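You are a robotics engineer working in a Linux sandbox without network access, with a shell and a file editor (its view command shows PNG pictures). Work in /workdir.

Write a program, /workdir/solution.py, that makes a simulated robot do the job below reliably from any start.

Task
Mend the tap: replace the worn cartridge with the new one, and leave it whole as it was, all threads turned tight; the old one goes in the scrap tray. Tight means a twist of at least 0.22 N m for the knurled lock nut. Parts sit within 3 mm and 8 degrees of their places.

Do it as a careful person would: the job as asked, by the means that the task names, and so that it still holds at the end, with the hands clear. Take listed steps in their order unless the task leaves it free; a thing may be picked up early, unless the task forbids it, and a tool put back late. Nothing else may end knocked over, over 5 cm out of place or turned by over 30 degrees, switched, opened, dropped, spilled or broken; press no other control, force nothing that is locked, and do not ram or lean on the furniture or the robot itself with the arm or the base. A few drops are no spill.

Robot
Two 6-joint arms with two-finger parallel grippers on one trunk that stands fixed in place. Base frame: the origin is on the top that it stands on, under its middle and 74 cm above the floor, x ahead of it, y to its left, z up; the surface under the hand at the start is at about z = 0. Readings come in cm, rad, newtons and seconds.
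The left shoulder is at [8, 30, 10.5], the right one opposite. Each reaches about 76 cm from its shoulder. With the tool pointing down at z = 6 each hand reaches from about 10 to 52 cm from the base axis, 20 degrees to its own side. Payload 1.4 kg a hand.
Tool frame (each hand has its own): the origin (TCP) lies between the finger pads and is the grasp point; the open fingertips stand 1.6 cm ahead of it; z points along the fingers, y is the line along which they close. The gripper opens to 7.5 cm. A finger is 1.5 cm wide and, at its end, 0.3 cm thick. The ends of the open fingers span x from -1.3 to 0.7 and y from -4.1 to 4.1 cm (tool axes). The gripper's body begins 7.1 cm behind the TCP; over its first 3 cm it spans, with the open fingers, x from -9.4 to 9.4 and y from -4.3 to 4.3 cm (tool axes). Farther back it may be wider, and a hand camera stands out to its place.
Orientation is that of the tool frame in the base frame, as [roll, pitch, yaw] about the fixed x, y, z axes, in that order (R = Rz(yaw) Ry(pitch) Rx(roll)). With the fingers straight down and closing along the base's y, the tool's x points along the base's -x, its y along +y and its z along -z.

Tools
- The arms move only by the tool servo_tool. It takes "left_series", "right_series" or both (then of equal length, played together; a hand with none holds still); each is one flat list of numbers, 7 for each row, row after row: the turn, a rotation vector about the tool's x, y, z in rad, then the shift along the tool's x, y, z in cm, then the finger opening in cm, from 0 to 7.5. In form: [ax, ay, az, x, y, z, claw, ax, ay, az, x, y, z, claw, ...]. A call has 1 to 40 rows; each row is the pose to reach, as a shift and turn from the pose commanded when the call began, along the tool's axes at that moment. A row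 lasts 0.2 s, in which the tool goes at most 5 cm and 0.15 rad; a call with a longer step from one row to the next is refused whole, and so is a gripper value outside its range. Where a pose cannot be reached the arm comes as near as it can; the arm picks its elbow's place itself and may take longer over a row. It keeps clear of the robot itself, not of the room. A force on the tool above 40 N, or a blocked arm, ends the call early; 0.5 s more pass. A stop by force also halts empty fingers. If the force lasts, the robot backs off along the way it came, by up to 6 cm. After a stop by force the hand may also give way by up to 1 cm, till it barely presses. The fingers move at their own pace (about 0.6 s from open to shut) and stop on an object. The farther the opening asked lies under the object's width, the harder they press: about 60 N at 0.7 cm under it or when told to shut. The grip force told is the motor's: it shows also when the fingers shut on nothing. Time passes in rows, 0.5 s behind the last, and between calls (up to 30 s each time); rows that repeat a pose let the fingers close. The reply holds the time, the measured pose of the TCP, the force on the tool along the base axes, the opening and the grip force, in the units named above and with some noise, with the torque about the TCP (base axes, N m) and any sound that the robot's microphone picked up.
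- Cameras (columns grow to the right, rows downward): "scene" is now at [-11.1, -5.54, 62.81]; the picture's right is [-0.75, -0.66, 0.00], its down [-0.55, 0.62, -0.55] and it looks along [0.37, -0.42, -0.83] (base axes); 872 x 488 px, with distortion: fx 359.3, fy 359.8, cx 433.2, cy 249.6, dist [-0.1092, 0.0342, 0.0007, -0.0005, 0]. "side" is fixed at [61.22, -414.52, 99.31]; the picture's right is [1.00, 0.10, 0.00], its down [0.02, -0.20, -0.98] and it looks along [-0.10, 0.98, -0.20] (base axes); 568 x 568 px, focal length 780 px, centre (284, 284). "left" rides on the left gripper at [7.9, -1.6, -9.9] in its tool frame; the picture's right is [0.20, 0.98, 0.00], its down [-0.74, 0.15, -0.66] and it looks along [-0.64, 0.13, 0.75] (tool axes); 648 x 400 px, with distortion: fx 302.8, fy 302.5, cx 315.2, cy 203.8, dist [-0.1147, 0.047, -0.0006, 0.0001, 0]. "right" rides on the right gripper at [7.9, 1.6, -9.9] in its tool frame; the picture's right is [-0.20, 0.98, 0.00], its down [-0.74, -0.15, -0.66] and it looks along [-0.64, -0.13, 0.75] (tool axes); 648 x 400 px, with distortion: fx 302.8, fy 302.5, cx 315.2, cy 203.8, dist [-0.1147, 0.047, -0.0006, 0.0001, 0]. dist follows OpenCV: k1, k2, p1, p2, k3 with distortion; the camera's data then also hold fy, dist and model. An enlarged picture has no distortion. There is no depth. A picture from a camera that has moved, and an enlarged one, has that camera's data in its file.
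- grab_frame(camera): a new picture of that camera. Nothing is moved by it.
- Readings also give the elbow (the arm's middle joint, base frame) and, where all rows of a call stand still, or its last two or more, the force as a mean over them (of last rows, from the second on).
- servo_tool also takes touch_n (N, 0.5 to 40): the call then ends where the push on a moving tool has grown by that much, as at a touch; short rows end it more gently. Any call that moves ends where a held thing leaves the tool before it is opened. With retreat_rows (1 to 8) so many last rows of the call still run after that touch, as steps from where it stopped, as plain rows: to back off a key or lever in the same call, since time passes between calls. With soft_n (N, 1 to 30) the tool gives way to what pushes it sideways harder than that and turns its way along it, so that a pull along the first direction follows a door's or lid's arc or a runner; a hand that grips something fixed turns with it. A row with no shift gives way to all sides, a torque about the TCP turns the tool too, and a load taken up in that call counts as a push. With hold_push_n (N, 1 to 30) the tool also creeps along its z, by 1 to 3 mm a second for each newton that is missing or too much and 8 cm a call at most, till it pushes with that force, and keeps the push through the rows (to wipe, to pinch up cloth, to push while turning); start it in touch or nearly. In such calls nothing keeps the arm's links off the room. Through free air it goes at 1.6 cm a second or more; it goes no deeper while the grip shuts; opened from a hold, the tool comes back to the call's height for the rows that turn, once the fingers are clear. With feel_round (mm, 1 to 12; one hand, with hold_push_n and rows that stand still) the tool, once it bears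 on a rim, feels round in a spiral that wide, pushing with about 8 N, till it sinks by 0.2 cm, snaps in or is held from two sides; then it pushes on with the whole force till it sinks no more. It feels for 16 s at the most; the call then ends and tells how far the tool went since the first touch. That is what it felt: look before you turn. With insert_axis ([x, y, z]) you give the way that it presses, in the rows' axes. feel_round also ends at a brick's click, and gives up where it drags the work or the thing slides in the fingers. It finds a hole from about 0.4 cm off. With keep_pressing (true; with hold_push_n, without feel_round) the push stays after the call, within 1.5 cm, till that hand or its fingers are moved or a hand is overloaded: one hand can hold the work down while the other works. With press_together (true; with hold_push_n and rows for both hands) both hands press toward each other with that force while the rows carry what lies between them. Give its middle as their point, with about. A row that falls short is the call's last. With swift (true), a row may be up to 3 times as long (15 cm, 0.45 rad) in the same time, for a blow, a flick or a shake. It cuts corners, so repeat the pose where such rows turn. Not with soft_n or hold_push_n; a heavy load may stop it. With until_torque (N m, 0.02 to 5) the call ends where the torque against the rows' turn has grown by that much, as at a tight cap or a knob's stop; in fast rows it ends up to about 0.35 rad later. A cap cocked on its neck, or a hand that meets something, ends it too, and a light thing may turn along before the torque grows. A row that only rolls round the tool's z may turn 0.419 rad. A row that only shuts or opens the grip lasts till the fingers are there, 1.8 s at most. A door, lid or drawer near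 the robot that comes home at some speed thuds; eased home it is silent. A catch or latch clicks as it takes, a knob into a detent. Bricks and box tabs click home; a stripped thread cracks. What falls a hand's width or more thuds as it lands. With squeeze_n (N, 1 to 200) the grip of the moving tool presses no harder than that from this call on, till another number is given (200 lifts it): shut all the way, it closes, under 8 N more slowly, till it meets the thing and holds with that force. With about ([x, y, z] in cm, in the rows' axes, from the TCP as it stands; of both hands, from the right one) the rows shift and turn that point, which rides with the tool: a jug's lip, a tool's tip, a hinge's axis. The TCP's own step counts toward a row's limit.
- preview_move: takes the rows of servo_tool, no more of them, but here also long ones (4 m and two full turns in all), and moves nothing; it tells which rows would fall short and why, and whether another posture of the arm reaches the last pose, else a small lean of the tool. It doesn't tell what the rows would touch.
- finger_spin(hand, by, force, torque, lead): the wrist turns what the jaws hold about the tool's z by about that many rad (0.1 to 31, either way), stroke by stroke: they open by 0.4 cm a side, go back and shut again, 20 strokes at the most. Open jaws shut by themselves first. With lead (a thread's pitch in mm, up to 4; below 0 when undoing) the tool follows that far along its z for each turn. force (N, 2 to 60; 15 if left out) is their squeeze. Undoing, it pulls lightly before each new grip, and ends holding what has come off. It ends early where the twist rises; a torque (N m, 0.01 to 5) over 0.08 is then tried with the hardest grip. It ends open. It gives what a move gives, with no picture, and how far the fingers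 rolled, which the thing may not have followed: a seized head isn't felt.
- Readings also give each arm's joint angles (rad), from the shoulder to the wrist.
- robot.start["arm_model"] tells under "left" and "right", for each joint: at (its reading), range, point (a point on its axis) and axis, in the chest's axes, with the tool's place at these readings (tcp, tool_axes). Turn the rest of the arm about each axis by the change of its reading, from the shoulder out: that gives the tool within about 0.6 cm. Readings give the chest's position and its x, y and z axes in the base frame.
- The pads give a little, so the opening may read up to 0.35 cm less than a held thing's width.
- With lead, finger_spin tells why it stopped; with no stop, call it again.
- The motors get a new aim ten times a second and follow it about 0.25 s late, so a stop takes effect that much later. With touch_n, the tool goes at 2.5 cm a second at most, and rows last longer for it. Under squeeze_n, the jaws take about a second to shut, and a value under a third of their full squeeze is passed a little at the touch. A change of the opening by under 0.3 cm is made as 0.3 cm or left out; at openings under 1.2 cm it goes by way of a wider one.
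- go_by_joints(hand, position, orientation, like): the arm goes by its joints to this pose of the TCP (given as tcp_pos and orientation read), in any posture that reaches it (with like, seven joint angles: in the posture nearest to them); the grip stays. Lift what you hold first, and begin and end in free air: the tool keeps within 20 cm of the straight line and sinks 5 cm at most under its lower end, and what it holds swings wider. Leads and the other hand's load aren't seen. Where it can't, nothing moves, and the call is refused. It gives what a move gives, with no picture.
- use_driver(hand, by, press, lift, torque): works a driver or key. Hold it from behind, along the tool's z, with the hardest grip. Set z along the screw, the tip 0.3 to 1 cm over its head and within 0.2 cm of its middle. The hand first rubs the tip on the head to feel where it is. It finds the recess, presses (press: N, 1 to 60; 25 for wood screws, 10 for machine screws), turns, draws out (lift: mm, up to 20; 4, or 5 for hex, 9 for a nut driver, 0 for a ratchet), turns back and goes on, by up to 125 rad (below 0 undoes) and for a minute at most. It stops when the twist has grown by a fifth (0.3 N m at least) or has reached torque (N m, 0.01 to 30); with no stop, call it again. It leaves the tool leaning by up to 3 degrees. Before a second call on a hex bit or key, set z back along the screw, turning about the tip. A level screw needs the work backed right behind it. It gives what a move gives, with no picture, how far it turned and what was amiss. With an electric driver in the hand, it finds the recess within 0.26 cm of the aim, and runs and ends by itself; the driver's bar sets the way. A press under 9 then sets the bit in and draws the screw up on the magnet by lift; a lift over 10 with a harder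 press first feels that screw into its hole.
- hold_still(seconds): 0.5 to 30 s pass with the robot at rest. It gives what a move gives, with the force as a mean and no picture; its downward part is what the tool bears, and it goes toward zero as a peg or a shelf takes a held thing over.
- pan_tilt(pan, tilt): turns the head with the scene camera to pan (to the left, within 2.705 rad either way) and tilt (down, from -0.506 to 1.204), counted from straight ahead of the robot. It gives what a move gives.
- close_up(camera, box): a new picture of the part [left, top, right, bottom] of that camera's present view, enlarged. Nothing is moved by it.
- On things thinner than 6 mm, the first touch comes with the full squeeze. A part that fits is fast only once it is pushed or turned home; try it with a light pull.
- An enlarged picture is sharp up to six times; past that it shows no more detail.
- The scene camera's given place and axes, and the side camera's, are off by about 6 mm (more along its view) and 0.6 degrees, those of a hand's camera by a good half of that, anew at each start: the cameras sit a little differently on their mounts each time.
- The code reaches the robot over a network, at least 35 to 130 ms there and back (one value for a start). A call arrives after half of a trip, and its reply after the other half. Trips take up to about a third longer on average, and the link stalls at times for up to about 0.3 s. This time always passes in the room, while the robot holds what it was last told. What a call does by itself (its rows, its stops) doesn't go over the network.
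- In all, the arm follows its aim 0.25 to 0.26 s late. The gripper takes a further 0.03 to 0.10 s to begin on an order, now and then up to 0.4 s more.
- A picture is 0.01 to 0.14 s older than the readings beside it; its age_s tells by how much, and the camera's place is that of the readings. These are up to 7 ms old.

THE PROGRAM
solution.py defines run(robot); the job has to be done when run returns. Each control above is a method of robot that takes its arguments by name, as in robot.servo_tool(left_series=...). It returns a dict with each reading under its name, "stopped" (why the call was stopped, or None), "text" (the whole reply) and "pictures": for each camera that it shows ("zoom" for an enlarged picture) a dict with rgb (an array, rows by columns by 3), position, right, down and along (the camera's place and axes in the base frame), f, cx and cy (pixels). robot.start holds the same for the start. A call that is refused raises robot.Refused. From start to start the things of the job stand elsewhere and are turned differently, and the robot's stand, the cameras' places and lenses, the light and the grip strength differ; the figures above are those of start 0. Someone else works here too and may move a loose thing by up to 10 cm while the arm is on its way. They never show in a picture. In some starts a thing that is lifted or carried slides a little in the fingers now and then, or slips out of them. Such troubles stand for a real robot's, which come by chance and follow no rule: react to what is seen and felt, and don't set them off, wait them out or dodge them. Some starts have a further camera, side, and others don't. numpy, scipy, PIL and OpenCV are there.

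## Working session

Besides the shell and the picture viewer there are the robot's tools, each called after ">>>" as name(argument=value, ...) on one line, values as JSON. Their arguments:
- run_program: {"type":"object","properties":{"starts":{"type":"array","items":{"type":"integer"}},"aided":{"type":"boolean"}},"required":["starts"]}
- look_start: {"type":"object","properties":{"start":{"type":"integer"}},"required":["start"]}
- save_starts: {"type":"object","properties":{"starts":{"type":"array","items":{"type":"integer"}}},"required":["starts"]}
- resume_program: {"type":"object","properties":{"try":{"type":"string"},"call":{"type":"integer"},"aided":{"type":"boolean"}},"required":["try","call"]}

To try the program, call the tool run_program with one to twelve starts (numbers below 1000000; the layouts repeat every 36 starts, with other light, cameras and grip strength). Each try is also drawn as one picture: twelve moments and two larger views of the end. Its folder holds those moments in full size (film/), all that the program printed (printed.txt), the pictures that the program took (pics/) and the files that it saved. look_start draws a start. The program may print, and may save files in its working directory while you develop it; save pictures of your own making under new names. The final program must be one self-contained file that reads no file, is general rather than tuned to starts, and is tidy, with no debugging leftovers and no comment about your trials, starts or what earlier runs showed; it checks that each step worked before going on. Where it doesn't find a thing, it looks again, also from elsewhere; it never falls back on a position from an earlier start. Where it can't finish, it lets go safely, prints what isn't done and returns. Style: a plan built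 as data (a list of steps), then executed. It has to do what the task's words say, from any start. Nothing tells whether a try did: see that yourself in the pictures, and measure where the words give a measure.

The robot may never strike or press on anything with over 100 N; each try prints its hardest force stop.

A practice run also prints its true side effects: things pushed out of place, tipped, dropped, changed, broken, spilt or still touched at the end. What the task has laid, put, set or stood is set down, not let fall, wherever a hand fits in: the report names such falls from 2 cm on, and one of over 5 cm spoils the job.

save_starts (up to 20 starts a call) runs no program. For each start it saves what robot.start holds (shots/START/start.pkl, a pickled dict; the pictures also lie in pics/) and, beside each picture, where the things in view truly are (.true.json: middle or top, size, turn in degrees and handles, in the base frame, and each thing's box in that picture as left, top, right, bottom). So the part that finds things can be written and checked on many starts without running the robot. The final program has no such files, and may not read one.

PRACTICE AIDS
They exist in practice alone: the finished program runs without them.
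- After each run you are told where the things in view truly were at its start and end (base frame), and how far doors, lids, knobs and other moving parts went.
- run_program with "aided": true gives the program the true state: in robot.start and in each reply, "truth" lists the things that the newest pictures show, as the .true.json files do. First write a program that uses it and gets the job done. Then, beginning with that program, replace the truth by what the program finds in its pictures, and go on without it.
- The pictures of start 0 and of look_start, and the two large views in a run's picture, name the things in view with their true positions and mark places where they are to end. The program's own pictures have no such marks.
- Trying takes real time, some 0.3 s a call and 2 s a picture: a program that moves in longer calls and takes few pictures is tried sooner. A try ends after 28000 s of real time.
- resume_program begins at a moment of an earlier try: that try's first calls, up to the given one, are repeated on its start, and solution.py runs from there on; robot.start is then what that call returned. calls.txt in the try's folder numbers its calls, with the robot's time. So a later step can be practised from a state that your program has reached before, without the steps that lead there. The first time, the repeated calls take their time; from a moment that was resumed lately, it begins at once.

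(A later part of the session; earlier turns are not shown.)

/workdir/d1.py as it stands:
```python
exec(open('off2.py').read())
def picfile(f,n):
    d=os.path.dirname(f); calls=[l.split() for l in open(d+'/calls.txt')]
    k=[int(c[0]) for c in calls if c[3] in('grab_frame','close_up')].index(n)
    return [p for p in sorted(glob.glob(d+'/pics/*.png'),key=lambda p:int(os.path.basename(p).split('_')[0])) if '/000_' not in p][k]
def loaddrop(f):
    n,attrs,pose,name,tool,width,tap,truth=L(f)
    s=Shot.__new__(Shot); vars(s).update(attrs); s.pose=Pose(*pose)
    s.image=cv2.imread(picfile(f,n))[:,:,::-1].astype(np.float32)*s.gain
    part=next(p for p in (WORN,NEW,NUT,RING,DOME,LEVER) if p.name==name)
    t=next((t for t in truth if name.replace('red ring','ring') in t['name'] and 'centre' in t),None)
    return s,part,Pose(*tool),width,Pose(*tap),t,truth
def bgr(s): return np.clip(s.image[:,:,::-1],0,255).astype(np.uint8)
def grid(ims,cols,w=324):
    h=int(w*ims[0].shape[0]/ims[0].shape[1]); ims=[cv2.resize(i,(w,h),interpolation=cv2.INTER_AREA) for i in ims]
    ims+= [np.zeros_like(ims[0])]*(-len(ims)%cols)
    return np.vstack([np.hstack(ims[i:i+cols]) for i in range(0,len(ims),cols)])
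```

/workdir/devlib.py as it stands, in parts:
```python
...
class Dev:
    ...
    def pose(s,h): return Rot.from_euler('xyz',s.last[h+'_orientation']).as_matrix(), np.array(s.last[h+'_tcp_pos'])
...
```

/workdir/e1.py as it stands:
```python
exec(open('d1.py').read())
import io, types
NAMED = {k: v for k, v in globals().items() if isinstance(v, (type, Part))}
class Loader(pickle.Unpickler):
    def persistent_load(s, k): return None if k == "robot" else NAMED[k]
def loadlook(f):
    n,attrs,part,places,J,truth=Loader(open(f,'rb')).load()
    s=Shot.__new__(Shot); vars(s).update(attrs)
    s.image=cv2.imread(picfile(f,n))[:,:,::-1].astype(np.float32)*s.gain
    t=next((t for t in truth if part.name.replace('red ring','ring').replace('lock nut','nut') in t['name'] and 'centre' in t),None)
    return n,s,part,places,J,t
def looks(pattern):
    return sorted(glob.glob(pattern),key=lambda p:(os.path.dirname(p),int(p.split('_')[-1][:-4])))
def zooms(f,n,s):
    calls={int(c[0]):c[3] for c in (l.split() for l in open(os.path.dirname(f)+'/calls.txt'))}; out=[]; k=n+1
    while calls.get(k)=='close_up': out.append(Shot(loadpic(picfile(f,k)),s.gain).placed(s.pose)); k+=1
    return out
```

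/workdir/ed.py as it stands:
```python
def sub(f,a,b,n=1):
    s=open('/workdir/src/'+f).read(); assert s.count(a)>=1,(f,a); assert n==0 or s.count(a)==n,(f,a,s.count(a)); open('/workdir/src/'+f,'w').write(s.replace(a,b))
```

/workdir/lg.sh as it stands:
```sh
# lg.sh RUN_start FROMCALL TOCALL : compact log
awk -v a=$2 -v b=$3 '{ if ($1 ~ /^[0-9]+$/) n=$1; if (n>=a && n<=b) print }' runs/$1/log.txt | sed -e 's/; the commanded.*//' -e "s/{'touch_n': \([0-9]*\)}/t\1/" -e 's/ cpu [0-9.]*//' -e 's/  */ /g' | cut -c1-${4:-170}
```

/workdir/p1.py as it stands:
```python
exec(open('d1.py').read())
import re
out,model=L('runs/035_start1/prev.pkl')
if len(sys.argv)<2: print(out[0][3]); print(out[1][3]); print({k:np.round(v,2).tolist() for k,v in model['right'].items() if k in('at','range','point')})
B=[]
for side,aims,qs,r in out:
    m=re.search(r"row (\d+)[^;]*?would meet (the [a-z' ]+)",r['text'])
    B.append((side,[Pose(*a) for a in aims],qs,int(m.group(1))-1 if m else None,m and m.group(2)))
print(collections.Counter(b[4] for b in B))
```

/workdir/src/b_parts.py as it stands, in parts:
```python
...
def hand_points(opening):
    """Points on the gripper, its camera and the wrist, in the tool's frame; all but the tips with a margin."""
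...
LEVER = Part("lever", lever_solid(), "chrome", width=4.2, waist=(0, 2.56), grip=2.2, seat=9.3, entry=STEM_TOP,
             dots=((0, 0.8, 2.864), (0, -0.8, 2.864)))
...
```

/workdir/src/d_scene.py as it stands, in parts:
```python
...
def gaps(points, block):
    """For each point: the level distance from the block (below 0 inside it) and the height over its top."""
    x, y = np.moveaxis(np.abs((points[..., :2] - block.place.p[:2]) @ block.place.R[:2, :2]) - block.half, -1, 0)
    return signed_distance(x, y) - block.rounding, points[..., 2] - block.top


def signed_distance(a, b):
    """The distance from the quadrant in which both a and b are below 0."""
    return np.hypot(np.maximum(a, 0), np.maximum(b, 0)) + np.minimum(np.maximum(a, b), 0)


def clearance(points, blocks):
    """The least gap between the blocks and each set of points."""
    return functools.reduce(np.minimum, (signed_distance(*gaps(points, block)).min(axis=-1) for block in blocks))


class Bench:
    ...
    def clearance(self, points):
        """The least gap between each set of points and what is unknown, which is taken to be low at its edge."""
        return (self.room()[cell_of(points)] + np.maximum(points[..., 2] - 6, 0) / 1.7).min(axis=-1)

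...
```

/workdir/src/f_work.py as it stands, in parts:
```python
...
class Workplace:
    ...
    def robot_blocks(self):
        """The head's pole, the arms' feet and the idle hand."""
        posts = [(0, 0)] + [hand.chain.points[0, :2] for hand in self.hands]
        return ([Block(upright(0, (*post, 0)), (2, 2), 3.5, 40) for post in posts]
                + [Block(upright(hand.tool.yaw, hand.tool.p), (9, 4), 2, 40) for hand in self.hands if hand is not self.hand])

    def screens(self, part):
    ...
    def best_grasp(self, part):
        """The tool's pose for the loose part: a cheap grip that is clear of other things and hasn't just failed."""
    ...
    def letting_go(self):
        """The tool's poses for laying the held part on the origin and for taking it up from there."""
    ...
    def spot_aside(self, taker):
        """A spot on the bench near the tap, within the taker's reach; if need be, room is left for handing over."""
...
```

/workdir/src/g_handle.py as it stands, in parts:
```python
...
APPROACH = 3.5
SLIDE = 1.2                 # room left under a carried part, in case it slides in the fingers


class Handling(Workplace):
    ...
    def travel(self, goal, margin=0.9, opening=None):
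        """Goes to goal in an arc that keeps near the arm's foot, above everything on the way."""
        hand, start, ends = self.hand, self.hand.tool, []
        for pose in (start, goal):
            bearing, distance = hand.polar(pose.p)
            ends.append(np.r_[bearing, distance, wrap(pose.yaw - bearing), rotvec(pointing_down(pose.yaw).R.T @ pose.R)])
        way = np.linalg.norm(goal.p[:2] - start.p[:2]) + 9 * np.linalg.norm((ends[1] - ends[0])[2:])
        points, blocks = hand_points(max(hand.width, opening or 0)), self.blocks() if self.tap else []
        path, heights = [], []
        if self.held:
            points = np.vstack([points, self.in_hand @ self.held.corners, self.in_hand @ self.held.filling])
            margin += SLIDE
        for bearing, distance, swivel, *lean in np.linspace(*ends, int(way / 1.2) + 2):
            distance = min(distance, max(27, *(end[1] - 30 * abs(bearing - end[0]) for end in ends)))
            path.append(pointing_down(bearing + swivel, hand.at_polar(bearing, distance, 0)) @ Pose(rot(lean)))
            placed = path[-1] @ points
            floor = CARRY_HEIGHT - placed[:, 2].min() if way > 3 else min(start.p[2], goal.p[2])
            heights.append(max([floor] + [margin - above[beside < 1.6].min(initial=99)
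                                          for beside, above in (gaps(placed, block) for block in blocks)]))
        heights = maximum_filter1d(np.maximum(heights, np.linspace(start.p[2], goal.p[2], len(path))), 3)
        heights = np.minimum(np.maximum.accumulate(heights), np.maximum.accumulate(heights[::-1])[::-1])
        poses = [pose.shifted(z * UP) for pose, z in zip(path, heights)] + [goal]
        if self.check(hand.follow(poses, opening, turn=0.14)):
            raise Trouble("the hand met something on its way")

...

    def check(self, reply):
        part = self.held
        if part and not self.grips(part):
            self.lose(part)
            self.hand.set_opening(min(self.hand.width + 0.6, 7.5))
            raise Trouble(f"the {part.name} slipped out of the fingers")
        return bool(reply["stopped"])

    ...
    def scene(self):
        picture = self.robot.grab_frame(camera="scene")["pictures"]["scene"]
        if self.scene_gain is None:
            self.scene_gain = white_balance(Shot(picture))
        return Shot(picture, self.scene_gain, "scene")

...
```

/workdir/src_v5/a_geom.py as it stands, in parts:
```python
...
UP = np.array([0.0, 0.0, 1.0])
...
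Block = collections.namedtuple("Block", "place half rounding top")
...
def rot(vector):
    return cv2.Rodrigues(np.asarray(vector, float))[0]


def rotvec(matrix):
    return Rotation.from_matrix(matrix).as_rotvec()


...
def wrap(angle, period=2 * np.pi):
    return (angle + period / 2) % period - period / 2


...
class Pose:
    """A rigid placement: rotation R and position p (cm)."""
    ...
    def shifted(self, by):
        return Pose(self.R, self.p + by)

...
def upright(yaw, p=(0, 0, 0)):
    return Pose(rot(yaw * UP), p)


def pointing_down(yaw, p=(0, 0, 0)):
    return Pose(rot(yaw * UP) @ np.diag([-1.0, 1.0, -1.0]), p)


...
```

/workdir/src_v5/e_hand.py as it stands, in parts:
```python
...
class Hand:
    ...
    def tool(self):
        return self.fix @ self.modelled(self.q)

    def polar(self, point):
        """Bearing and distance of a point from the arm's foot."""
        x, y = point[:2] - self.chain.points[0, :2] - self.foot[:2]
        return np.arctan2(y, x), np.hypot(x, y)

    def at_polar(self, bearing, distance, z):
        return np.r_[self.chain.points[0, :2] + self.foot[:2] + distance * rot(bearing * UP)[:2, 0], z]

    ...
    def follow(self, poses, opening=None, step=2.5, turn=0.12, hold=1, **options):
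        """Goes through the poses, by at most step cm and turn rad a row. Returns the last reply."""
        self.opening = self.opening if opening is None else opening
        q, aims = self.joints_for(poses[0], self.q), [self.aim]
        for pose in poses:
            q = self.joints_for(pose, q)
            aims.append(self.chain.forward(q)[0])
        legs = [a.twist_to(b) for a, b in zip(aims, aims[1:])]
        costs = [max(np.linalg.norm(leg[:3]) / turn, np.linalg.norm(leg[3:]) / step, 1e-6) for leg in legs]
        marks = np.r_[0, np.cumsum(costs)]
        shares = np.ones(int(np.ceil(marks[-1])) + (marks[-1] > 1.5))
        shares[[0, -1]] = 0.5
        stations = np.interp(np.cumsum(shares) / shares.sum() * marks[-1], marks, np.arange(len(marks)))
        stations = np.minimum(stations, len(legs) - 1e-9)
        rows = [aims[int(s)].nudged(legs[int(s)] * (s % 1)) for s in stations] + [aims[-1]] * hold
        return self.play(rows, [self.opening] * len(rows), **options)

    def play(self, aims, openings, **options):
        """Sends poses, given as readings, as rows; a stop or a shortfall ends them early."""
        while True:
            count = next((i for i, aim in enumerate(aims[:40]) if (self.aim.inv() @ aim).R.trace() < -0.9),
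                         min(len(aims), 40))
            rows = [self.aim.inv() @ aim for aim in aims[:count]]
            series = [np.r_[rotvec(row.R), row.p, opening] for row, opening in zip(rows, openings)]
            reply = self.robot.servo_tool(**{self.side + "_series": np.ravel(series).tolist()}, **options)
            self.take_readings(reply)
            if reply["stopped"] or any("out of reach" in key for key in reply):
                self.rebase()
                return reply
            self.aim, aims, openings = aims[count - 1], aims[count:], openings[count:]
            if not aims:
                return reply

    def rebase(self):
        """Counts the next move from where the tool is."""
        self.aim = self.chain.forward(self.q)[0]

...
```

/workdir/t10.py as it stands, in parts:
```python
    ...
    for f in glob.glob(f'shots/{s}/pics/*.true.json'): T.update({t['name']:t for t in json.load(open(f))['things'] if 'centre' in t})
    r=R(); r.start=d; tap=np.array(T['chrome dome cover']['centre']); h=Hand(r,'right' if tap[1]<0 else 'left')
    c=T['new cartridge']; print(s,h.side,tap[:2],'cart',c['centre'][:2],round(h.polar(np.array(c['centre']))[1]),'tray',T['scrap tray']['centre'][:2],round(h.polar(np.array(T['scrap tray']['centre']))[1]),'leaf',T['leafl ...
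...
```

```bash
cd /workdir && cat > p2.py <<'EOF'
exec(open('p1.py').read())
def blocks_old(): return [Block(upright(0,(*p,0)),(2,2),3.5,40) for p in ((0,0),(6,30),(6,-30))]
pts=hand_points(7.5); rows=[]
for side,aims,qs,k,why in B:
    if k is None: continue
    a=aims[k]; P=a@pts; g=[signed_distance(*gaps(P,b)) for b in blocks_old()]
    j=int(np.argmin([x.min() for x in g])); i=g[j].argmin()
    rows.append((g[j].min(),side,j,a.p,P[i],pts[i],np.degrees(np.arccos(-a.R[2,2])),qs[k],k))
rows.sort(key=lambda r:-r[0])
for r in rows[:45]: print(f'{r[0]:5.1f}',r[1],r[2],'tcp',r[3].round(0),'pt',r[4].round(0),'local',r[5].round(0),f'lean {r[6]:.0f}',r[7].round(1),r[8])
print(np.percentile([r[0] for r in rows],[5,25,50,75,90]))
ok=[min(clearance(a@pts,blocks_old()) for a in (aims if k is None else aims[:max(k-1,1)])) for side,aims,qs,k,why in B]
print('free min clearance',np.percentile(ok,[1,5,10,25,50]))
EOF
python3 p2.py x
```

```text
Counter({None: 313, "the robot's body": 207})
  2.5 right 2 tcp [ 12. -18.   5.] pt [ 13. -24.  10.] local [ 1.  6. -5.] lean 47 [ 0.6 -0.1  2.3  1.4  0.9 -2. ] 34
  2.4 left 1 tcp [20. 26.  5.] pt [14. 27. 10.] local [ 1. -6. -5.] lean 37 [ 1.1 -0.1  2.5  1.2  2.  -0.9] 30
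  2.1 right 2 tcp [ 12. -19.   5.] pt [ 12. -24.   8.] local [ 1. -5. -3.] lean 30 [0.5 0.  2.3 1.2 1.3 0.6] 39
  1.3 left 1 tcp [18. 25.  3.] pt [12. 25.  9.] local [ 1. -6. -5.] lean 36 [ 1.1  0.1  2.4  1.1  1.9 -0.8] 39
  1.0 right 2 tcp [ 23. -19.   5.] pt [  8. -23.   4.] local [ 11.  -3. -11.] lean 46 [ 0.7 -0.9  2.8  0.5  1.9  0.6] 6
  1.0 left 1 tcp [25. 34.  5.] pt [12. 27. 17.] local [ -4. -11. -15.] lean 52 [-0.7 -0.8  2.8  0.6  0.8 -0.8] 23
  0.8 right 2 tcp [ 15. -22.   5.] pt [  9. -24.  10.] local [ 1.  6. -5.] lean 20 [ 1.3 -0.2  2.4  1.2  1.8 -0.7] 37
  0.7 right 2 tcp [ 25. -20.   5.] pt [ 11. -25.   2.] local [ 11.  -3. -11.] lean 57 [ 0.7 -1.   2.9  0.3  2.   0.4] 3
  0.7 right 0 tcp [ 16. -12.   3.] pt [ 6.  2. 12.] local [ -4.  11. -15.] lean 56 [1.6 0.1 2.4 1.1 2.5 1.7] 28
  0.6 left 1 tcp [17. 24.  5.] pt [12. 28. 19.] local [ 11.  -3. -11.] lean 41 [ 1.3  0.   2.5  1.2  2.1 -0.4] 35
  0.6 left 1 tcp [16. 30.  8.] pt [12. 31.  8.] local [1. 4. 2.] lean 18 [-0.2 -0.2  2.3  1.4  1.6  0.8] 38
  0.4 left 1 tcp [12. 19.  3.] pt [11. 26. 14.] local [ 9. -3. -9.] lean 20 [ 1.1  0.   2.3  1.1  1.5 -0.5] 38
  0.2 right 2 tcp [ 17. -25.   8.] pt [ 12. -28.  22.] local [ 11.  -3. -11.] lean 49 [-0.6  0.   2.4  1.4  1.   0.3] 37
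  0.1 right 2 tcp [ 25. -23.   8.] pt [ 12. -30.  11.] local [ 11.   3. -11.] lean 34 [ 0.2 -0.7  2.5  0.7  1.3 -0.4] 22
  0.1 left 1 tcp [17. 26.  5.] pt [12. 30. 11.] local [ 1.  6. -5.] lean 13 [ 0.3 -0.6  2.5  1.2  1.8  1. ] 36
  0.1 left 1 tcp [25. 25.  3.] pt [12. 30.  7.] local [ 11.  -3. -11.] lean 25 [ 0.2 -0.5  2.6  0.6  1.4 -0.4] 26
  0.1 right 2 tcp [ 16. -13.   8.] pt [ 12. -27.   6.] local [ 11.   3. -11.] lean 51 [ 0.9 -1.   2.7  0.6  1.3 -0.5] 22
 -0.0 right 2 tcp [ 17. -12.   8.] pt [  9. -25.  10.] local [ 11.   1. -11.] lean 35 [ 1.  -0.7  2.5  0.7  1.5 -0.1] 25
 -0.0 left 1 tcp [25. 40.  3.] pt [10. 35.  2.] local [ 11.  -3. -11.] lean 50 [-0.9 -0.6  2.8  0.4  0.9 -0.5] 22
 -0.1 right 0 tcp [ 9. 12.  8.] pt [-5.  1. 15.] local [ -4.  11. -15.] lean 40 [ 1.8  0.7  1.3  1.3  2.3 -1.1] 34
 -0.2 left 1 tcp [26. 36.  5.] pt [11. 33.  6.] local [ 11.  -1. -11.] lean 44 [-0.6 -0.7  2.7  0.5  1.1 -0.2] 30
 -0.2 left 1 tcp [18. 13.  8.] pt [10. 26.  9.] local [ 11.   1. -11.] lean 39 [ 1.  -0.7  2.6  0.6  1.7  0. ] 23
 -0.2 left 1 tcp [16. 29.  5.] pt [11. 33. 10.] local [ 1.  6. -5.] lean 42 [-0.7  0.1  2.4  1.3  1.2  0.5] 37
 -0.3 left 1 tcp [23. 30.  8.] pt [10. 35.  8.] local [ 9. -3. -9.] lean 41 [-0.4 -0.8  2.6  0.9  1.  -0.8] 28
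 -0.4 left 1 tcp [17. 14.  3.] pt [11. 27.  8.] local [ 11.  -3. -11.] lean 21 [ 1.  -0.5  2.6  0.7  1.5 -0.4] 28
 -0.5 right 2 tcp [ 19. -13.   5.] pt [  9. -25.   6.] local [ 11.   3. -11.] lean 44 [ 0.6 -0.7  2.7  0.5  1.1 -0.2] 23
 -0.6 right 2 tcp [ 23. -26.   5.] pt [ 10. -34.  10.] local [ 11.   3. -11.] lean 26 [ 0.1 -0.6  2.6  0.8  1.3 -0.6] 27
 -0.6 left 1 tcp [17. 34.  3.] pt [10. 34. 11.] local [ 5. -3. -9.] lean 7 [-0.2 -0.6  2.6  1.   1.5 -0.8] 36
 -0.6 left 1 tcp [17. 30.  5.] pt [ 9. 34. 13.] local [ 7. -3. -9.] lean 11 [ 0.  -0.6  2.5  1.2  1.4 -0.8] 37
 -0.8 right 2 tcp [ 17. -31.   8.] pt [  8. -25.  24.] local [ -4.  11. -15.] lean 14 [ 0.5 -0.4  2.4  1.4  1.7 -1.2] 37
 -0.8 left 1 tcp [14. 25.  8.] pt [10. 27.  7.] local [1. 4. 2.] lean 54 [-0.3  0.2  2.4  1.4  1.1  0.1] 38
 -0.9 right 2 tcp [ 20. -19.   3.] pt [ 11. -28.  10.] local [ 11.   3. -11.] lean 15 [ 0.6 -0.3  2.5  0.8  1.4 -0.3] 37
 -0.9 right 0 tcp [17.  7.  5.] pt [ 5. -2.  2.] local [ 11.   3. -11.] lean 56 [ 1.5  0.   2.4 -0.1  2.2  0.3] 31
 -0.9 left 1 tcp [18. 17.  3.] pt [ 9. 26. 11.] local [ 11.  -1. -11.] lean 15 [ 1.  -0.2  2.4  0.8  1.8 -0. ] 29
 -1.0 left 0 tcp [19.  6.  5.] pt [4. 2. 2.] local [ 11.   1. -11.] lean 55 [1.5 0.2 2.1 1.2 2.5 2. ] 36
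 -1.0 left 0 tcp [7. 5. 5.] pt [4. 2. 4.] local [ 1. -4.  2.] lean 16 [1.2 0.1 2.1 1.  1.3 0.6] 39
 -1.0 left 0 tcp [10.  5.  2.] pt [ 4. -2.  4.] local [-7. -6. -4.] lean 27 [ 1.4  0.6  1.7  1.4  1.5 -0.2] 35
 -1.1 left 0 tcp [ 5. -2.  5.] pt [ 2. -4.  5.] local [ 1. -4.  2.] lean 48 [1.2 0.8 1.4 1.5 0.9 0.4] 36
 -1.3 right 0 tcp [ 8. -5.  3.] pt [ 4. -3.  3.] local [1. 4. 2.] lean 46 [1.2 0.7 1.6 1.5 1.1 0.1] 29
 -1.3 left 0 tcp [11. 10.  8.] pt [ 4. -3. 20.] local [ -4. -11. -15.] lean 47 [ 1.7 -0.   2.1  1.4  2.3  1.9] 30
 -1.3 right 0 tcp [ 16. -17.   5.] pt [-0. -4. 11.] local [-14.  -5. -15.] lean 29 [ 1.6 -0.1  2.5  1.1  2.  -1.1] 38
 -1.4 left 1 tcp [20. 30.  5.] pt [ 7. 26. 18.] local [ -4. -11. -15.] lean 26 [-0.1 -0.8  2.6  1.   1.2 -1.2] 35
 -1.4 left 0 tcp [9. 4. 2.] pt [ 4. -1.  6.] local [ 1. -6. -5.] lean 35 [1.4 0.7 1.5 1.5 1.5 0.4] 39
 -1.4 left 0 tcp [8. 1. 2.] pt [4. 0. 2.] local [ 1. -4.  2.] lean 36 [1.3 0.8 1.4 1.5 1.3 0.2] 27
 -1.5 right 0 tcp [ 6. -7.  2.] pt [ 3. -4.  2.] local [1. 4. 2.] lean 27 [1.2 0.2 2.1 1.  1.2 0.7] 36
[-5.147 -4.514 -3.212 -1.76  -0.185]
free min clearance [-5.353 -5.182 -4.893 -3.446 -0.541]/workdir/p2.py:8: RuntimeWarning: invalid value encountered in arccos
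  rows.append((g[j].min(),side,j,a.p,P[i],pts[i],np.degrees(np.arccos(-a.R[2,2])),qs[k],k))
```

```bash
cd /workdir && cat > p3.py <<'EOF'
exec(open('p1.py').read())
pts=hand_points(7.5)
for name,blocks in (('a',[Block(upright(0,(0,0,0)),(0,0),4.8,60),Block(upright(0,(-10,0,0)),(6,0),6,60)]+[Block(upright(0,(7,y,0)),(0,0),6.5,40) for y in (30,-30)]),):
    rows=[]
    for side,aims,qs,k,why in B:
        if k is None: continue
        a=aims[k]; P=a@pts; g=[signed_distance(*gaps(P,b)) for b in blocks]
        j=int(np.argmin([x.min() for x in g])); i=g[j].argmin()
        rows.append((g[j].min(),side,j,a.p,P[i],pts[i],np.degrees(np.arccos(min(1,-a.R[2,2]))),qs[k],k))
    rows.sort(key=lambda r:-r[0])
    for r in rows[:14]: print(f'{r[0]:5.1f}',r[1],r[2],'tcp',r[3].round(0),'pt',r[4].round(0),'local',r[5].round(0),f'lean {r[6]:.0f}',r[7].round(1),r[8])
    for j in range(4): print(j,len([r for r in rows if r[2]==j]),np.percentile([r[0] for r in rows if r[2]==j],[5,25,50,75,90,100]))
EOF
python3 p3.py x
```

```text
Counter({None: 313, "the robot's body": 207})
  1.6 right 0 tcp [ 16. -12.   3.] pt [ 6.  2. 12.] local [ -4.  11. -15.] lean 56 [1.6 0.1 2.4 1.1 2.5 1.7] 28
  1.2 right 3 tcp [ 12. -19.   5.] pt [ 13. -25.  10.] local [ 1. -6. -5.] lean 30 [0.5 0.  2.3 1.2 1.3 0.6] 39
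  1.1 right 3 tcp [ 12. -18.   5.] pt [ 14. -28.  21.] local [ -4.  11. -15.] lean 47 [ 0.6 -0.1  2.3  1.4  0.9 -2. ] 34
  1.1 left 2 tcp [20. 26.  5.] pt [14. 27. 10.] local [ 1. -6. -5.] lean 37 [ 1.1 -0.1  2.5  1.2  2.  -0.9] 30
  0.4 left 2 tcp [18. 25.  3.] pt [12. 25.  9.] local [ 1. -6. -5.] lean 36 [ 1.1  0.1  2.4  1.1  1.9 -0.8] 39
  0.3 right 0 tcp [17.  7.  5.] pt [ 5. -2.  2.] local [ 11.   3. -11.] lean 56 [ 1.5  0.   2.4 -0.1  2.2  0.3] 31
  0.2 right 0 tcp [ 8. -5.  3.] pt [ 4. -3.  3.] local [1. 4. 2.] lean 46 [1.2 0.7 1.6 1.5 1.1 0.1] 29
  0.1 left 0 tcp [19.  6.  5.] pt [4. 2. 2.] local [ 11.   1. -11.] lean 55 [1.5 0.2 2.1 1.2 2.5 2. ] 36
  0.1 right 3 tcp [ 23. -19.   5.] pt [  8. -23.   4.] local [ 11.  -3. -11.] lean 46 [ 0.7 -0.9  2.8  0.5  1.9  0.6] 6
  0.1 left 0 tcp [10.  5.  2.] pt [5. 0. 4.] local [-4. -5. -2.] lean 27 [ 1.4  0.6  1.7  1.4  1.5 -0.2] 35
  0.1 left 0 tcp [7. 5. 5.] pt [4. 2. 4.] local [ 1. -4.  2.] lean 16 [1.2 0.1 2.1 1.  1.3 0.6] 39
 -0.0 right 3 tcp [ 15. -22.   5.] pt [  9. -24.  10.] local [ 1.  6. -5.] lean 20 [ 1.3 -0.2  2.4  1.2  1.8 -0.7] 37
 -0.0 right 0 tcp [ 6. -7.  2.] pt [ 3. -4.  2.] local [1. 4. 2.] lean 27 [1.2 0.2 2.1 1.  1.2 0.7] 36
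 -0.2 right 3 tcp [ 25. -20.   5.] pt [ 11. -25.   2.] local [ 11.  -3. -11.] lean 57 [ 0.7 -1.   2.9  0.3  2.   0.4] 3
0 78 [-4.508 -3.918 -2.161 -0.785 -0.182  1.591]
1 74 [-5.732 -5.321 -4.848 -4.132 -3.596 -0.174]
2 31 [-5.562 -3.61  -1.873 -1.154 -0.738  1.051]
3 24 [-5.049 -3.928 -2.089 -1.132  0.097  1.228]
```

```bash
cd /workdir && python3 - <<'EOF'
from ed import sub
sub('e_hand.py','''        """Goes through the poses, by at most step cm and turn rad a row. Returns the last reply."""''','''        """Goes through the poses, by at most step cm and turn rad a row. Returns whether that ended early."""''')
sub('e_hand.py','''        """Sends poses, given as readings, as rows; a stop or a shortfall ends them early."""
        while True:''','''        """Sends poses, given as readings, as rows. Returns whether a stop or a shortfall ended them early."""
        while aims:''')
sub('e_hand.py','''                self.rebase()
                return reply
            self.aim, aims, openings = aims[count - 1], aims[count:], openings[count:]
            if not aims:
                return reply
''','''                self.rebase()
                return True
            self.aim, aims, openings = aims[count - 1], aims[count:], openings[count:]
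        return False
''')
sub('g_handle.py','''    def check(self, reply):
        part = self.held''','''    def check(self, stopped):
        """Passes on whether a move ended early, after making sure that a held part is still there."""
        part = self.held''')
sub('g_handle.py','''        return bool(reply["stopped"])''','''        return stopped''')
sub('f_work.py','''        """The head's pole, the arms' feet and the idle hand."""
        posts = [(0, 0)] + [hand.chain.points[0, :2] for hand in self.hands]
        return ([Block(upright(0, (*post, 0)), (2, 2), 3.5, 40) for post in posts]
                + [Block(upright(hand.tool.yaw, hand.tool.p), (9, 4), 2, 40) for hand in self.hands if hand is not self.hand])
''','''        """The head's pole, which leans backward, the arms' feet and the idle hand."""
        blocks = [Block(Pose(), (0, 0), 4.8, 60), Block(Pose(p=(-10, 0, 0)), (6, 0), 6, 60)]
        blocks += [Block(Pose(p=hand.chain.points[:2].mean(axis=0)), (0, 0), 6.5, 60) for hand in self.hands]
        return blocks + [Block(upright(hand.tool.yaw, hand.tool.p), (9, 4), 2, 60) for hand in self.hands if hand is not self.hand]
''')
sub('g_handle.py','''            path.append(pointing_down(bearing + swivel, hand.at_polar(bearing, distance, 0)) @ Pose(rot(lean)))
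            placed = path[-1] @ points
''','''            pose = pointing_down(bearing + swivel, hand.at_polar(bearing, distance, 0)) @ Pose(rot(lean))
            detours = DETOURS[:, None] * rot(bearing * UP)[:, 0]
            path.append(pose.shifted(detours[np.minimum(clearance(pose @ points + detours[:, None], body), 1.5).argmax()]))
            placed = path[-1] @ points
''')
sub('g_handle.py','''        path, heights = [], []
''','''        body, path, heights = self.robot_blocks(), [], []
''')
sub('g_handle.py','''        """Goes to goal in an arc that keeps near the arm's foot, above everything on the way."""''','''        """Goes to goal in an arc round the arm's foot, clear of the robot's body and above everything on the way."""''')
sub('g_handle.py','''SLIDE = 1.2                 # room left under a carried part, in case it slides in the fingers
''','''SLIDE = 1.2                 # room left under a carried part, in case it slides in the fingers
DETOURS = np.array(sorted(np.arange(-14, 7, 0.5), key=abs))
''')
EOF
ls runs/027_start54/map_*; sh lg.sh 027_start54 60 90 | grep -vE "see#|agreed" | cut -c1-150 | tail -32
```

```text
runs/027_start54/map_023.png
runs/027_start54/map_056.png
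61 t76 n21 [11.12 20.19 2.41] yaw1.54 tilt [-1.7 15.8] F [-3.4 -0.5 1.6] Tz 0.03 w 4.11 40.9 t6 row 17 (left hand): TOUCH
62 t78 n8 [11.14 20.19 2.41] yaw1.54 tilt [-1.9 15.8] F [ 1.1 -0.6 1.7] Tz 0.02 w 4.11 41.2 t6 row 3 (left hand): TOUCH
63 t79 n2 [11.16 20.15 2.43] yaw1.53 tilt [-1.7 15.8] F [ 0.5 -0.8 1.3] Tz 0.03 w 6.21 0.1 
64 t81 n9 [11.47 19.13 7.42] yaw1.53 tilt [-0.9 15.9] F [ 0.5 0.9 -2.8] Tz -0.02 w 6.21 0.0 
 fit#66 lever sup 0.90 tap [11.11 20.28 2.83] yaw 116.8 tilt 173.1 | tool [0.17 0.28 4.74] [9.7 1.3] moved 0.09
 laid {'lever': 'TRUE [23.2, 33.5, 1.4] yaw 26.0 tilt 175'}
 grasp lever at [25.45 31.2 3.4 ] swivel 0.54 lean [-7. 35.] grip angle 144
67 t85 n13 [13.77 21.28 7.62] yaw0.62 tilt [-21.3 -12.1] F [-4.3 0.1 -0.9] Tz 0.06 w 6.21 0.1 
 fit#69 lever sup 0.82 tap [10.91 20.02 3.02] yaw 117.0 tilt 173.2 | tool [0.8 0.42 5.48] [-27.6 2.7] moved 0.38
 grasp lever at [25.1 30.9 3.31] swivel 0.56 lean [-6. 36.] grip angle 140
70 t86 n1 [13.46 21.32 7.55] yaw0.62 tilt [-21.5 -12.7] F [ 2.7 0.4 -0.1] Tz 0.0 w 6.21 0.0 
71 t88 n5 [13.2 21.27 6.16] yaw0.62 tilt [-25.1 -14.1] F [-4.4 -1.4 0. ] Tz -0.02 w 6.21 0.0 t11 
72 t90 n7 [11.96 20.46 4.29] yaw0.58 tilt [-31.1 -14.8] F [-0.2 0.2 2. ] Tz 0.01 w 6.21 0.0 t11 
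 fit#74 lever sup 0.86 tap [10.98 19.98 3.1 ] yaw 116.2 tilt 175.8 | tool [0.16 0.01 1.61] [-35. -1.7] moved 0.12
75 t91 n2 [11.65 20.34 3.83] yaw0.58 tilt [-31.2 -14.8] F [0.6 0.6 2. ] Tz 0.0 w 6.21 0.0 t8 
76 t92 n2 [11.48 20.22 3.42] yaw0.57 tilt [-31.2 -14.6] F [-0.7 1.4 1.7] Tz -0.03 w 6.21 0.2 t8 
77 t94 n2 [11.4 20.21 3.34] yaw0.57 tilt [-31.2 -14.8] F [-1.6 0.3 0.8] Tz -0.01 w 4.11 40.8 {'squeeze_n': 45} 
78 t95 n4 [11.8 20.3 4.09] yaw0.58 tilt [-29.4 -14.3] F [ 1.2 0.7 -4.2] Tz -0.02 w 4.11 41.6 
 fit#80 lever sup 0.90 tap [11.42 20.06 3.81] yaw 115.7 tilt 174.1 | tool [ 0.21 -0.01 0.49] [-34.8 0.2] moved 0.02
!! TROUBLE there is no room for the lever
== 2 put the lever aside 2 call 81 real 236
!! TROUBLE there is no room for the lever
== 2 put the lever aside 3 call 82 real 280
!! TROUBLE there is no room for the lever
== 2 put the lever aside 4 call 83 real 327
!! TROUBLE there is no room for the lever
== 2 put the lever aside 5 call 84 real 378
!! TROUBLE there is no room for the lever
!! GAVE UP
87 t198 n19 [11.12 20.16 3.33] yaw0.58 tilt [-31.4 -14.8] F [-1.6 -0.2 0. ] Tz 0.0 w 4.11 41.3 t8 row 9 (left hand): TOUCH
88 t199 n2 [11.12 20.15 3.33] yaw0.58 tilt [-31.4 -14.8] F [ 2.4 1.1 -0.5] Tz -0.02 w 7.5 0.0 
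89 t202 n12 [ 8.79 34.8 16.4 ] yaw0.71 tilt [1.5 1. ] F [-1.8 -1.7 -2.6] Tz 0.04 w 7.5 0.1 
```

```bash
cd /workdir && python3 - <<'EOF'
import cv2,glob,numpy as np
m=cv2.imread('runs/027_start54/map_056.png'); s=cv2.imread(sorted(glob.glob('runs/027_start54/pics/*scene.png'))[-1])
m=cv2.resize(m,(int(m.shape[1]*488/m.shape[0]),488)); cv2.imwrite('view/a.jpg',np.hstack([m,s]))
EOF
```

```text
(no output)
```

View /workdir/view/a.jpg

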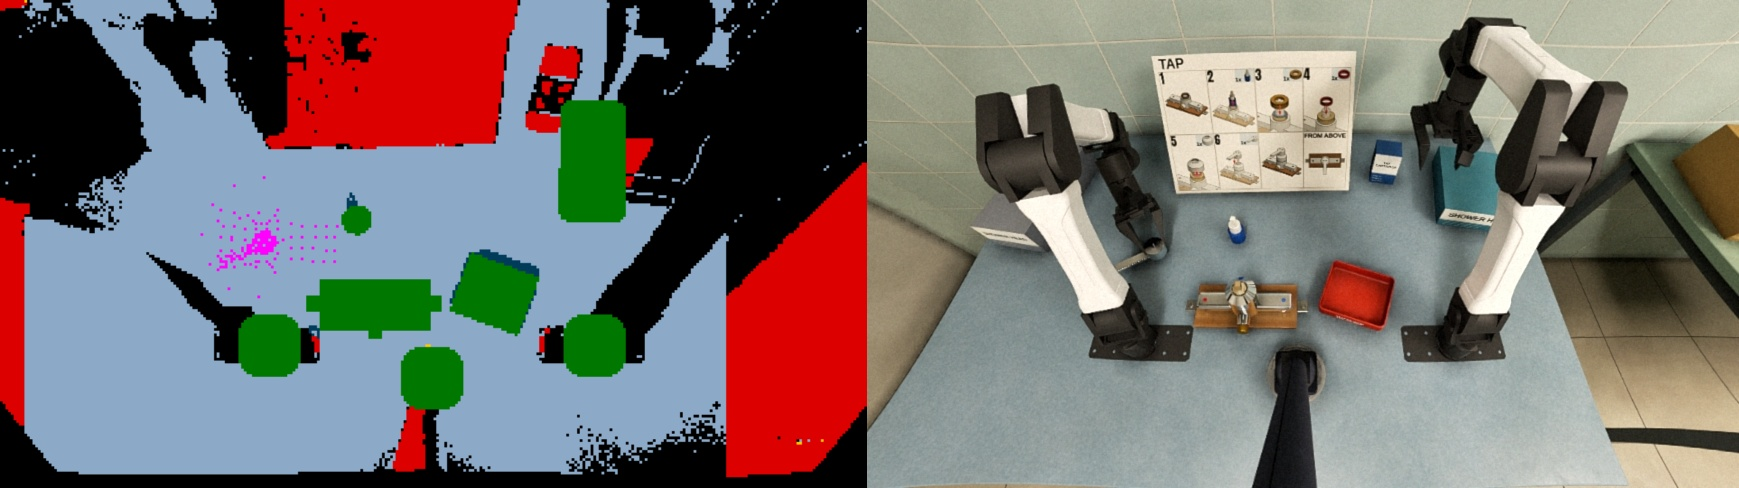

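```bash
cd /workdir && cat > t3.py <<'EOF'
exec(open('e1.py').read())
import time
def lean_of(pose): return np.degrees(rotvec(pointing_down(pose.yaw).R.T @ pose.R))[:2].round(0)
i,n,J=Loader(open('runs/027_start54/state_02_81.pkl','rb')).load()
a,b=J.letting_go(); print('let go',lean_of(a),a.p,np.degrees((a@J.in_hand).tilt),'regrip',lean_of(b),b.p,b.yaw)
try: t=time.time(); s=J.spot_aside(J.hand); print(s.p,s.yaw,time.time()-t)
except Trouble as e: print(e)
for f in ('runs/027_start48/state_15_498.pkl','runs/027_start46/state_15_1688.pkl'):
    i,n,J=Loader(open(f,'rb')).load(); p=J.loose[LEVER]; print(f,p.p,np.degrees(p.yaw),np.degrees(p.tilt),J.hand.side,len(J.failed_grasps))
    for h in J.hands:
        J.hand=h
        try: g=J.best_grasp(LEVER); print(h.side,g.p,lean_of(g),wrap(g.yaw-h.polar(g.p)[0]))
        except Trouble as e: print(h.side,e)
EOF
python3 t3.py
```

```text
let go [ 14. -47.] [-1.494  0.155  2.89 ] 95.00000000064303 regrip [  4. -46.] [-0.362 -0.044  2.747] 3.1217690855157207
there is no room for the lever
runs/027_start48/state_15_498.pkl [ 4.922 -4.374  2.971] -6.99168558755525 174.3210865004366 right 1
left the fingers can't get at the lever
right [ 5.222 -5.398  3.223] [  4. -56.] 0.1962001798205586
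runs/027_start46/state_15_1688.pkl [7.188 3.247 0.18 ] 144.0202452896898 0.0 right 3
left the fingers can't get at the lever
right [7.155 3.56  2.324] [-0. 20.] 0.15237634367980846
```

```bash
cd /workdir && sh lg.sh 027_start46 762 773 | grep -vE "see#|agreed" | cut -c1-150; sh lg.sh 027_start46 795 802 | grep -vE "see#|agreed" | cut -c1-150; grep -E "spot dome.*part tilt (8|9)|MOVED.*dome" runs/027_start*/log.txt | sed -e 's/runs.027_start//' -e 's/log.txt://' -e 's/  */ /g' -e 's/chrome dome cover//' | cut -c1-110 | head -50
```

```text
763 t1053 n25 [13.42 -5.08 11.55] yaw1.71 tilt [ 12. -29.] F [ 1. -0.4 0.8] Tz -0.07 w 5.35 40.1 
 fit#765 dome sup 0.75 tap [13.41 -4.54 11.02] yaw 101.5 tilt 96.1 | tool [-0.74 0.02 0.17] [45. -0.1] moved 0.02
766 t1057 n15 [13.6 -5.29 4.86] yaw1.64 tilt [ 4.8 -35.4] F [-5.4 -5. 0.2] Tz 0.03 w 5.35 40.4 t11 
767 t1060 n21 [13.6 -5.33 3.83] yaw1.63 tilt [ 4.6 -35.5] F [-3.7 -3.1 -0.2] Tz 0.08 w 5.35 40.7 t6 row 13 : TOUCH
768 t1061 n13 [13.61 -5.24 3.77] yaw1.63 tilt [ 4.6 -35.4] F [-4.5 -4.4 0.7] Tz 0.07 w 5.35 40.7 t6 row 5 : TOUCH
 MOVED#769 chrome dome cover [37.1, -16.5, 2.8] -> [37.9, -21.3, 1.7] -71.0 180
769 t1063 n2 [13.59 -5.25 3.75] yaw1.63 tilt [ 4.3 -35.2] F [1.6 1.3 0.3] Tz 0.06 w 7.45 0.2 
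770 t1065 n10 [13.26 -3.11 8.61] yaw1.67 tilt [ 9.3 -31.2] F [ 2.7 4. -1.5] Tz -0.05 w 7.45 0.1 
 fit#772 dome sup 0.09 tap [14.09 -5.06 2.64] yaw 91.4 tilt 88.0 | tool [-1.67 0.15 6.1 ] [48.8 2.9] moved 0.76
 fit#773 dome sup 0.11 tap [14.16 -5.08 3.14] yaw 91.2 tilt 87.4 | tool [-1.37 0.01 5.72] [49.1 2.7] moved 0.61
 laid {'dome': 'TRUE [37.9, -21.3, 1.7] yaw -71.0 tilt 180'}
795 t1096 n23 [ 8.56 10.13 12.28] yaw2.35 tilt [ 27.4 -21.1] F [-1.9 -6.8 -0.5] Tz -0.06 w 5.5 40.6 
 fit#797 dome sup 0.81 tap [ 8.65 10.14 11.4 ] yaw 132.9 tilt 91.7 | tool [-0.48 0.01 0.74] [44.9 0.5] moved 0.02
798 t1099 n15 [8.89 9.95 5.88] yaw2.32 tilt [ 24.6 -26.4] F [-2.1 -6.7 0.4] Tz 0.04 w 5.5 41.0 t11 
799 t1101 n21 [ 8.93 10.05 5.6 ] yaw2.32 tilt [ 24.7 -26.4] F [-0.3 0.2 0.2] Tz 0.02 w 5.5 41.4 t6 row 4 : TOUCH
800 t1102 n23 [ 8.91 10.09 5.64] yaw2.32 tilt [ 24.7 -26.2] F [1.3 4.1 0. ] Tz 0.0 w 5.5 40.9 t6 row 3 : TOUCH
 MOVED#801 chrome dome cover [33.5, -1.4, 4.1] -> [36.6, -4.7, 1.7] 53.0 180
801 t1104 n2 [ 8.88 10.06 5.6 ] yaw2.32 tilt [ 24.7 -26.3] F [0.2 0.5 0.2] Tz 0.01 w 7.5 0.0 
802 t1106 n9 [ 7.45 11.63 10.11] yaw2.36 tilt [ 26.9 -22.3] F [ 0.5 0.7 -2.4] Tz 0.03 w 7.5 0.0 
 fit#804 dome sup 0.07 tap [ 9.25 10.53 4.44] yaw 132.6 tilt 90.9 | tool [-1.83 -0.1 5.76] [45. 2.2] moved 0.66
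 fit#805 dome sup 0.07 tap [ 9.56 10.83 4.65] yaw 133.4 tilt 90.6 | tool [-1.71 -0.55 5.63] [45.2 1.5] moved 0.99
 laid {'dome': 'TRUE [36.6, -4.7, 1.7] yaw 53.0 tilt 180'}
38/ spot dome at [ 35.5 -15.5 0. ] r 32 swivel 0.90 lean [ 1. 35.] part tilt 90 room 1.8 cpu 0.9
38/ MOVED#876  [34.3, -15.6, 2.8] -> [33.9, -19.8, 1.7] -173.0 180
38/ spot dome at [ 29.5 -30.5 0. ] r 22 swivel -0.60 lean [ 1. -54.] part tilt 85 room 0.9 cpu 0.8
43/ MOVED#160  [35.3, -31.1, 1.7] -> [35.8, -30.9, 1.7] -116.0 0
44/ spot dome at [ 34. -15.5 0. ] r 32 swivel 1.20 lean [ 1. 40.] part tilt 85 room 1.9 cpu 0.7
44/ MOVED#416  [35.2, -16.3, 3.0] -> [35.2, -20.8, 1.7] -78.0 179
44/ spot dome at [ 35.5 -21.5 0. ] r 31 swivel 1.20 lean [ 0. -55.] part tilt 85 room 3.1 cpu 0.7
44/ MOVED#462  [36.5, -20.9, 2.9] -> [37.1, -16.0, 1.7] 70.0 180
44/ spot dome at [ 32.5 -35. 0. ] r 28 swivel -1.50 lean [-0. 40.] part tilt 90 room 3.5 cpu 0.7
46/ spot dome at [32.5 -0.5 0. ] r 40 swivel 1.50 lean [ 0. -55.] part tilt 85 room 1.2 cpu 0.8
46/ MOVED#97  [32.7, -0.6, 3.0] -> [30.1, 2.9, 1.7] -156.0 180
46/ spot dome at [ 17.5 -53. 0. ] r 26 swivel 0.60 lean [-0. 36.] part tilt 90 room 3.5 cpu 1.6
46/ spot dome at [ 37. -15.5 0. ] r 35 swivel 1.20 lean [ 1. 38.] part tilt 90 room 2.4 cpu 1.0
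46/ MOVED#769  [37.1, -16.5, 2.8] -> [37.9, -21.3, 1.7] -71.0 180
46/ spot dome at [32.5 -0.5 0. ] r 40 swivel 1.50 lean [ 2. 38.] part tilt 90 room 1.1 cpu 0.9
46/ MOVED#801  [33.5, -1.4, 4.1] -> [36.6, -4.7, 1.7] 53.0 180
46/ spot dome at [ 37. -21.5 0. ] r 33 swivel -1.50 lean [ 2. 40.] part tilt 90 room 1.1 cpu 0.9
46/ MOVED#833  [37.2, -21.1, 2.8] -> [34.9, -15.9, 2.3] 30.0 132
46/ spot dome at [ 37. -17. 0.] r 34 swivel 1.20 lean [ -0. -47.] part tilt 85 room 2.6 cpu 0.8
46/ MOVED#909  [37.0, -16.7, 3.1] -> [36.4, -11.1, 1.7] 141.0 180
46/ spot dome at [ 35.5 -17. 0. ] r 33 swivel 1.20 lean [ 0. 39.] part tilt 85 room 1.1 cpu 0.7
46/ MOVED#941  [35.7, -18.0, 2.9] -> [36.5, -22.9, 1.7] 165.0 180
46/ MOVED#952  [36.5, -22.9, 1.7] -> [39.8, -27.8, 1.7] 166.0 180
46/ MOVED#953  [39.8, -27.8, 1.7] -> [40.3, -28.5, 1.7] 166.0 180
46/ spot dome at [ 35.5 -17. 0. ] r 33 swivel 1.20 lean [-2. 35.] part tilt 90 room 1.1 cpu 0.8
46/ MOVED#984  [35.6, -18.2, 2.8] -> [37.2, -20.9, 2.3] -103.0 131
46/ MOVED#985  [37.2, -20.9, 2.3] -> [34.3, -18.6, 2.3] -163.0 131
46/ spot dome at [ 34. -12.5 0. ] r 33 swivel 0.60 lean [1. 7.] part tilt 85 room 1.3 cpu 0.8
46/ MOVED#1051  [33.7, -13.0, 2.8] -> [31.4, -17.5, 1.7] 174.0 180
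46/ spot dome at [ 37. -17. 0.] r 34 swivel 1.20 lean [ -1. -55.] part tilt 85 room 2.4 cpu 0.9
46/ MOVED#1083  [37.2, -17.0, 2.9] -> [36.6, -11.2, 2.3] -61.0 131
46/ spot dome at [ 37. -17. 0.] r 34 swivel 1.20 lean [ 2. -47.] part tilt 85 room 2.6 cpu 0.8
46/ MOVED#1360  [37.1, -17.2, 2.9] -> [37.5, -13.2, 1.7] 76.0 180
46/ spot dome at [ 37. -23. 0.] r 32 swivel -1.50 lean [-2. 40.] part tilt 85 room 1.4 cpu 0.8
46/ MOVED#1393  [36.9, -23.0, 2.8] -> [34.8, -17.8, 2.3] -110.0 131
46/ spot dome at [ 37. -17. 0.] r 34 swivel 1.20 lean [ -1. -48.] part tilt 85 room 2.6 cpu 0.9
46/ MOVED#1475  [37.1, -17.2, 2.9] -> [37.9, -13.0, 1.7] -6.0 178
46/ spot dome at [ 37. -18.5 0. ] r 33 swivel 1.20 lean [ 2. 36.] part tilt 90 room 1.5 cpu 0.8
46/ MOVED#1507  [37.0, -19.4, 2.8] -> [37.8, -23.5, 1.7] 5.0 180
46/ spot dome at [ 37. -17. 0.] r 34 swivel 1.20 lean [ -1. -55.] part tilt 85 room 2.4 cpu 0.7
46/ MOVED#1539  [37.0, -17.1, 2.9] -> [37.1, -11.9, 1.7] 149.0 180
46/ spot dome at [ 38.5 -29. 0. ] r 33 swivel -1.20 lean [-3. 39.] part tilt 85 room 1.3 cpu 0.7
46/ MOVED#1571  [38.6, -28.9, 3.0] -> [36.4, -25.0, 1.7] 13.0 180
46/ spot dome at [35.5 -6.5 0. ] r 38 swivel 1.20 lean [ 0. 36.] part tilt 90 room 1.6 cpu 0.8
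46/ MOVED#1603  [36.3, -7.3, 3.4] -> [36.8, -7.1, 2.8] -163.0 90
46/ MOVED#1628  [34.1, -14.5, 2.4] -> [34.0, -15.0, 1.7] -113.0 0
48/ MOVED#186  [34.9, -21.5, 1.7] -> [31.2, -25.5, 1.7] -84.0 0
```

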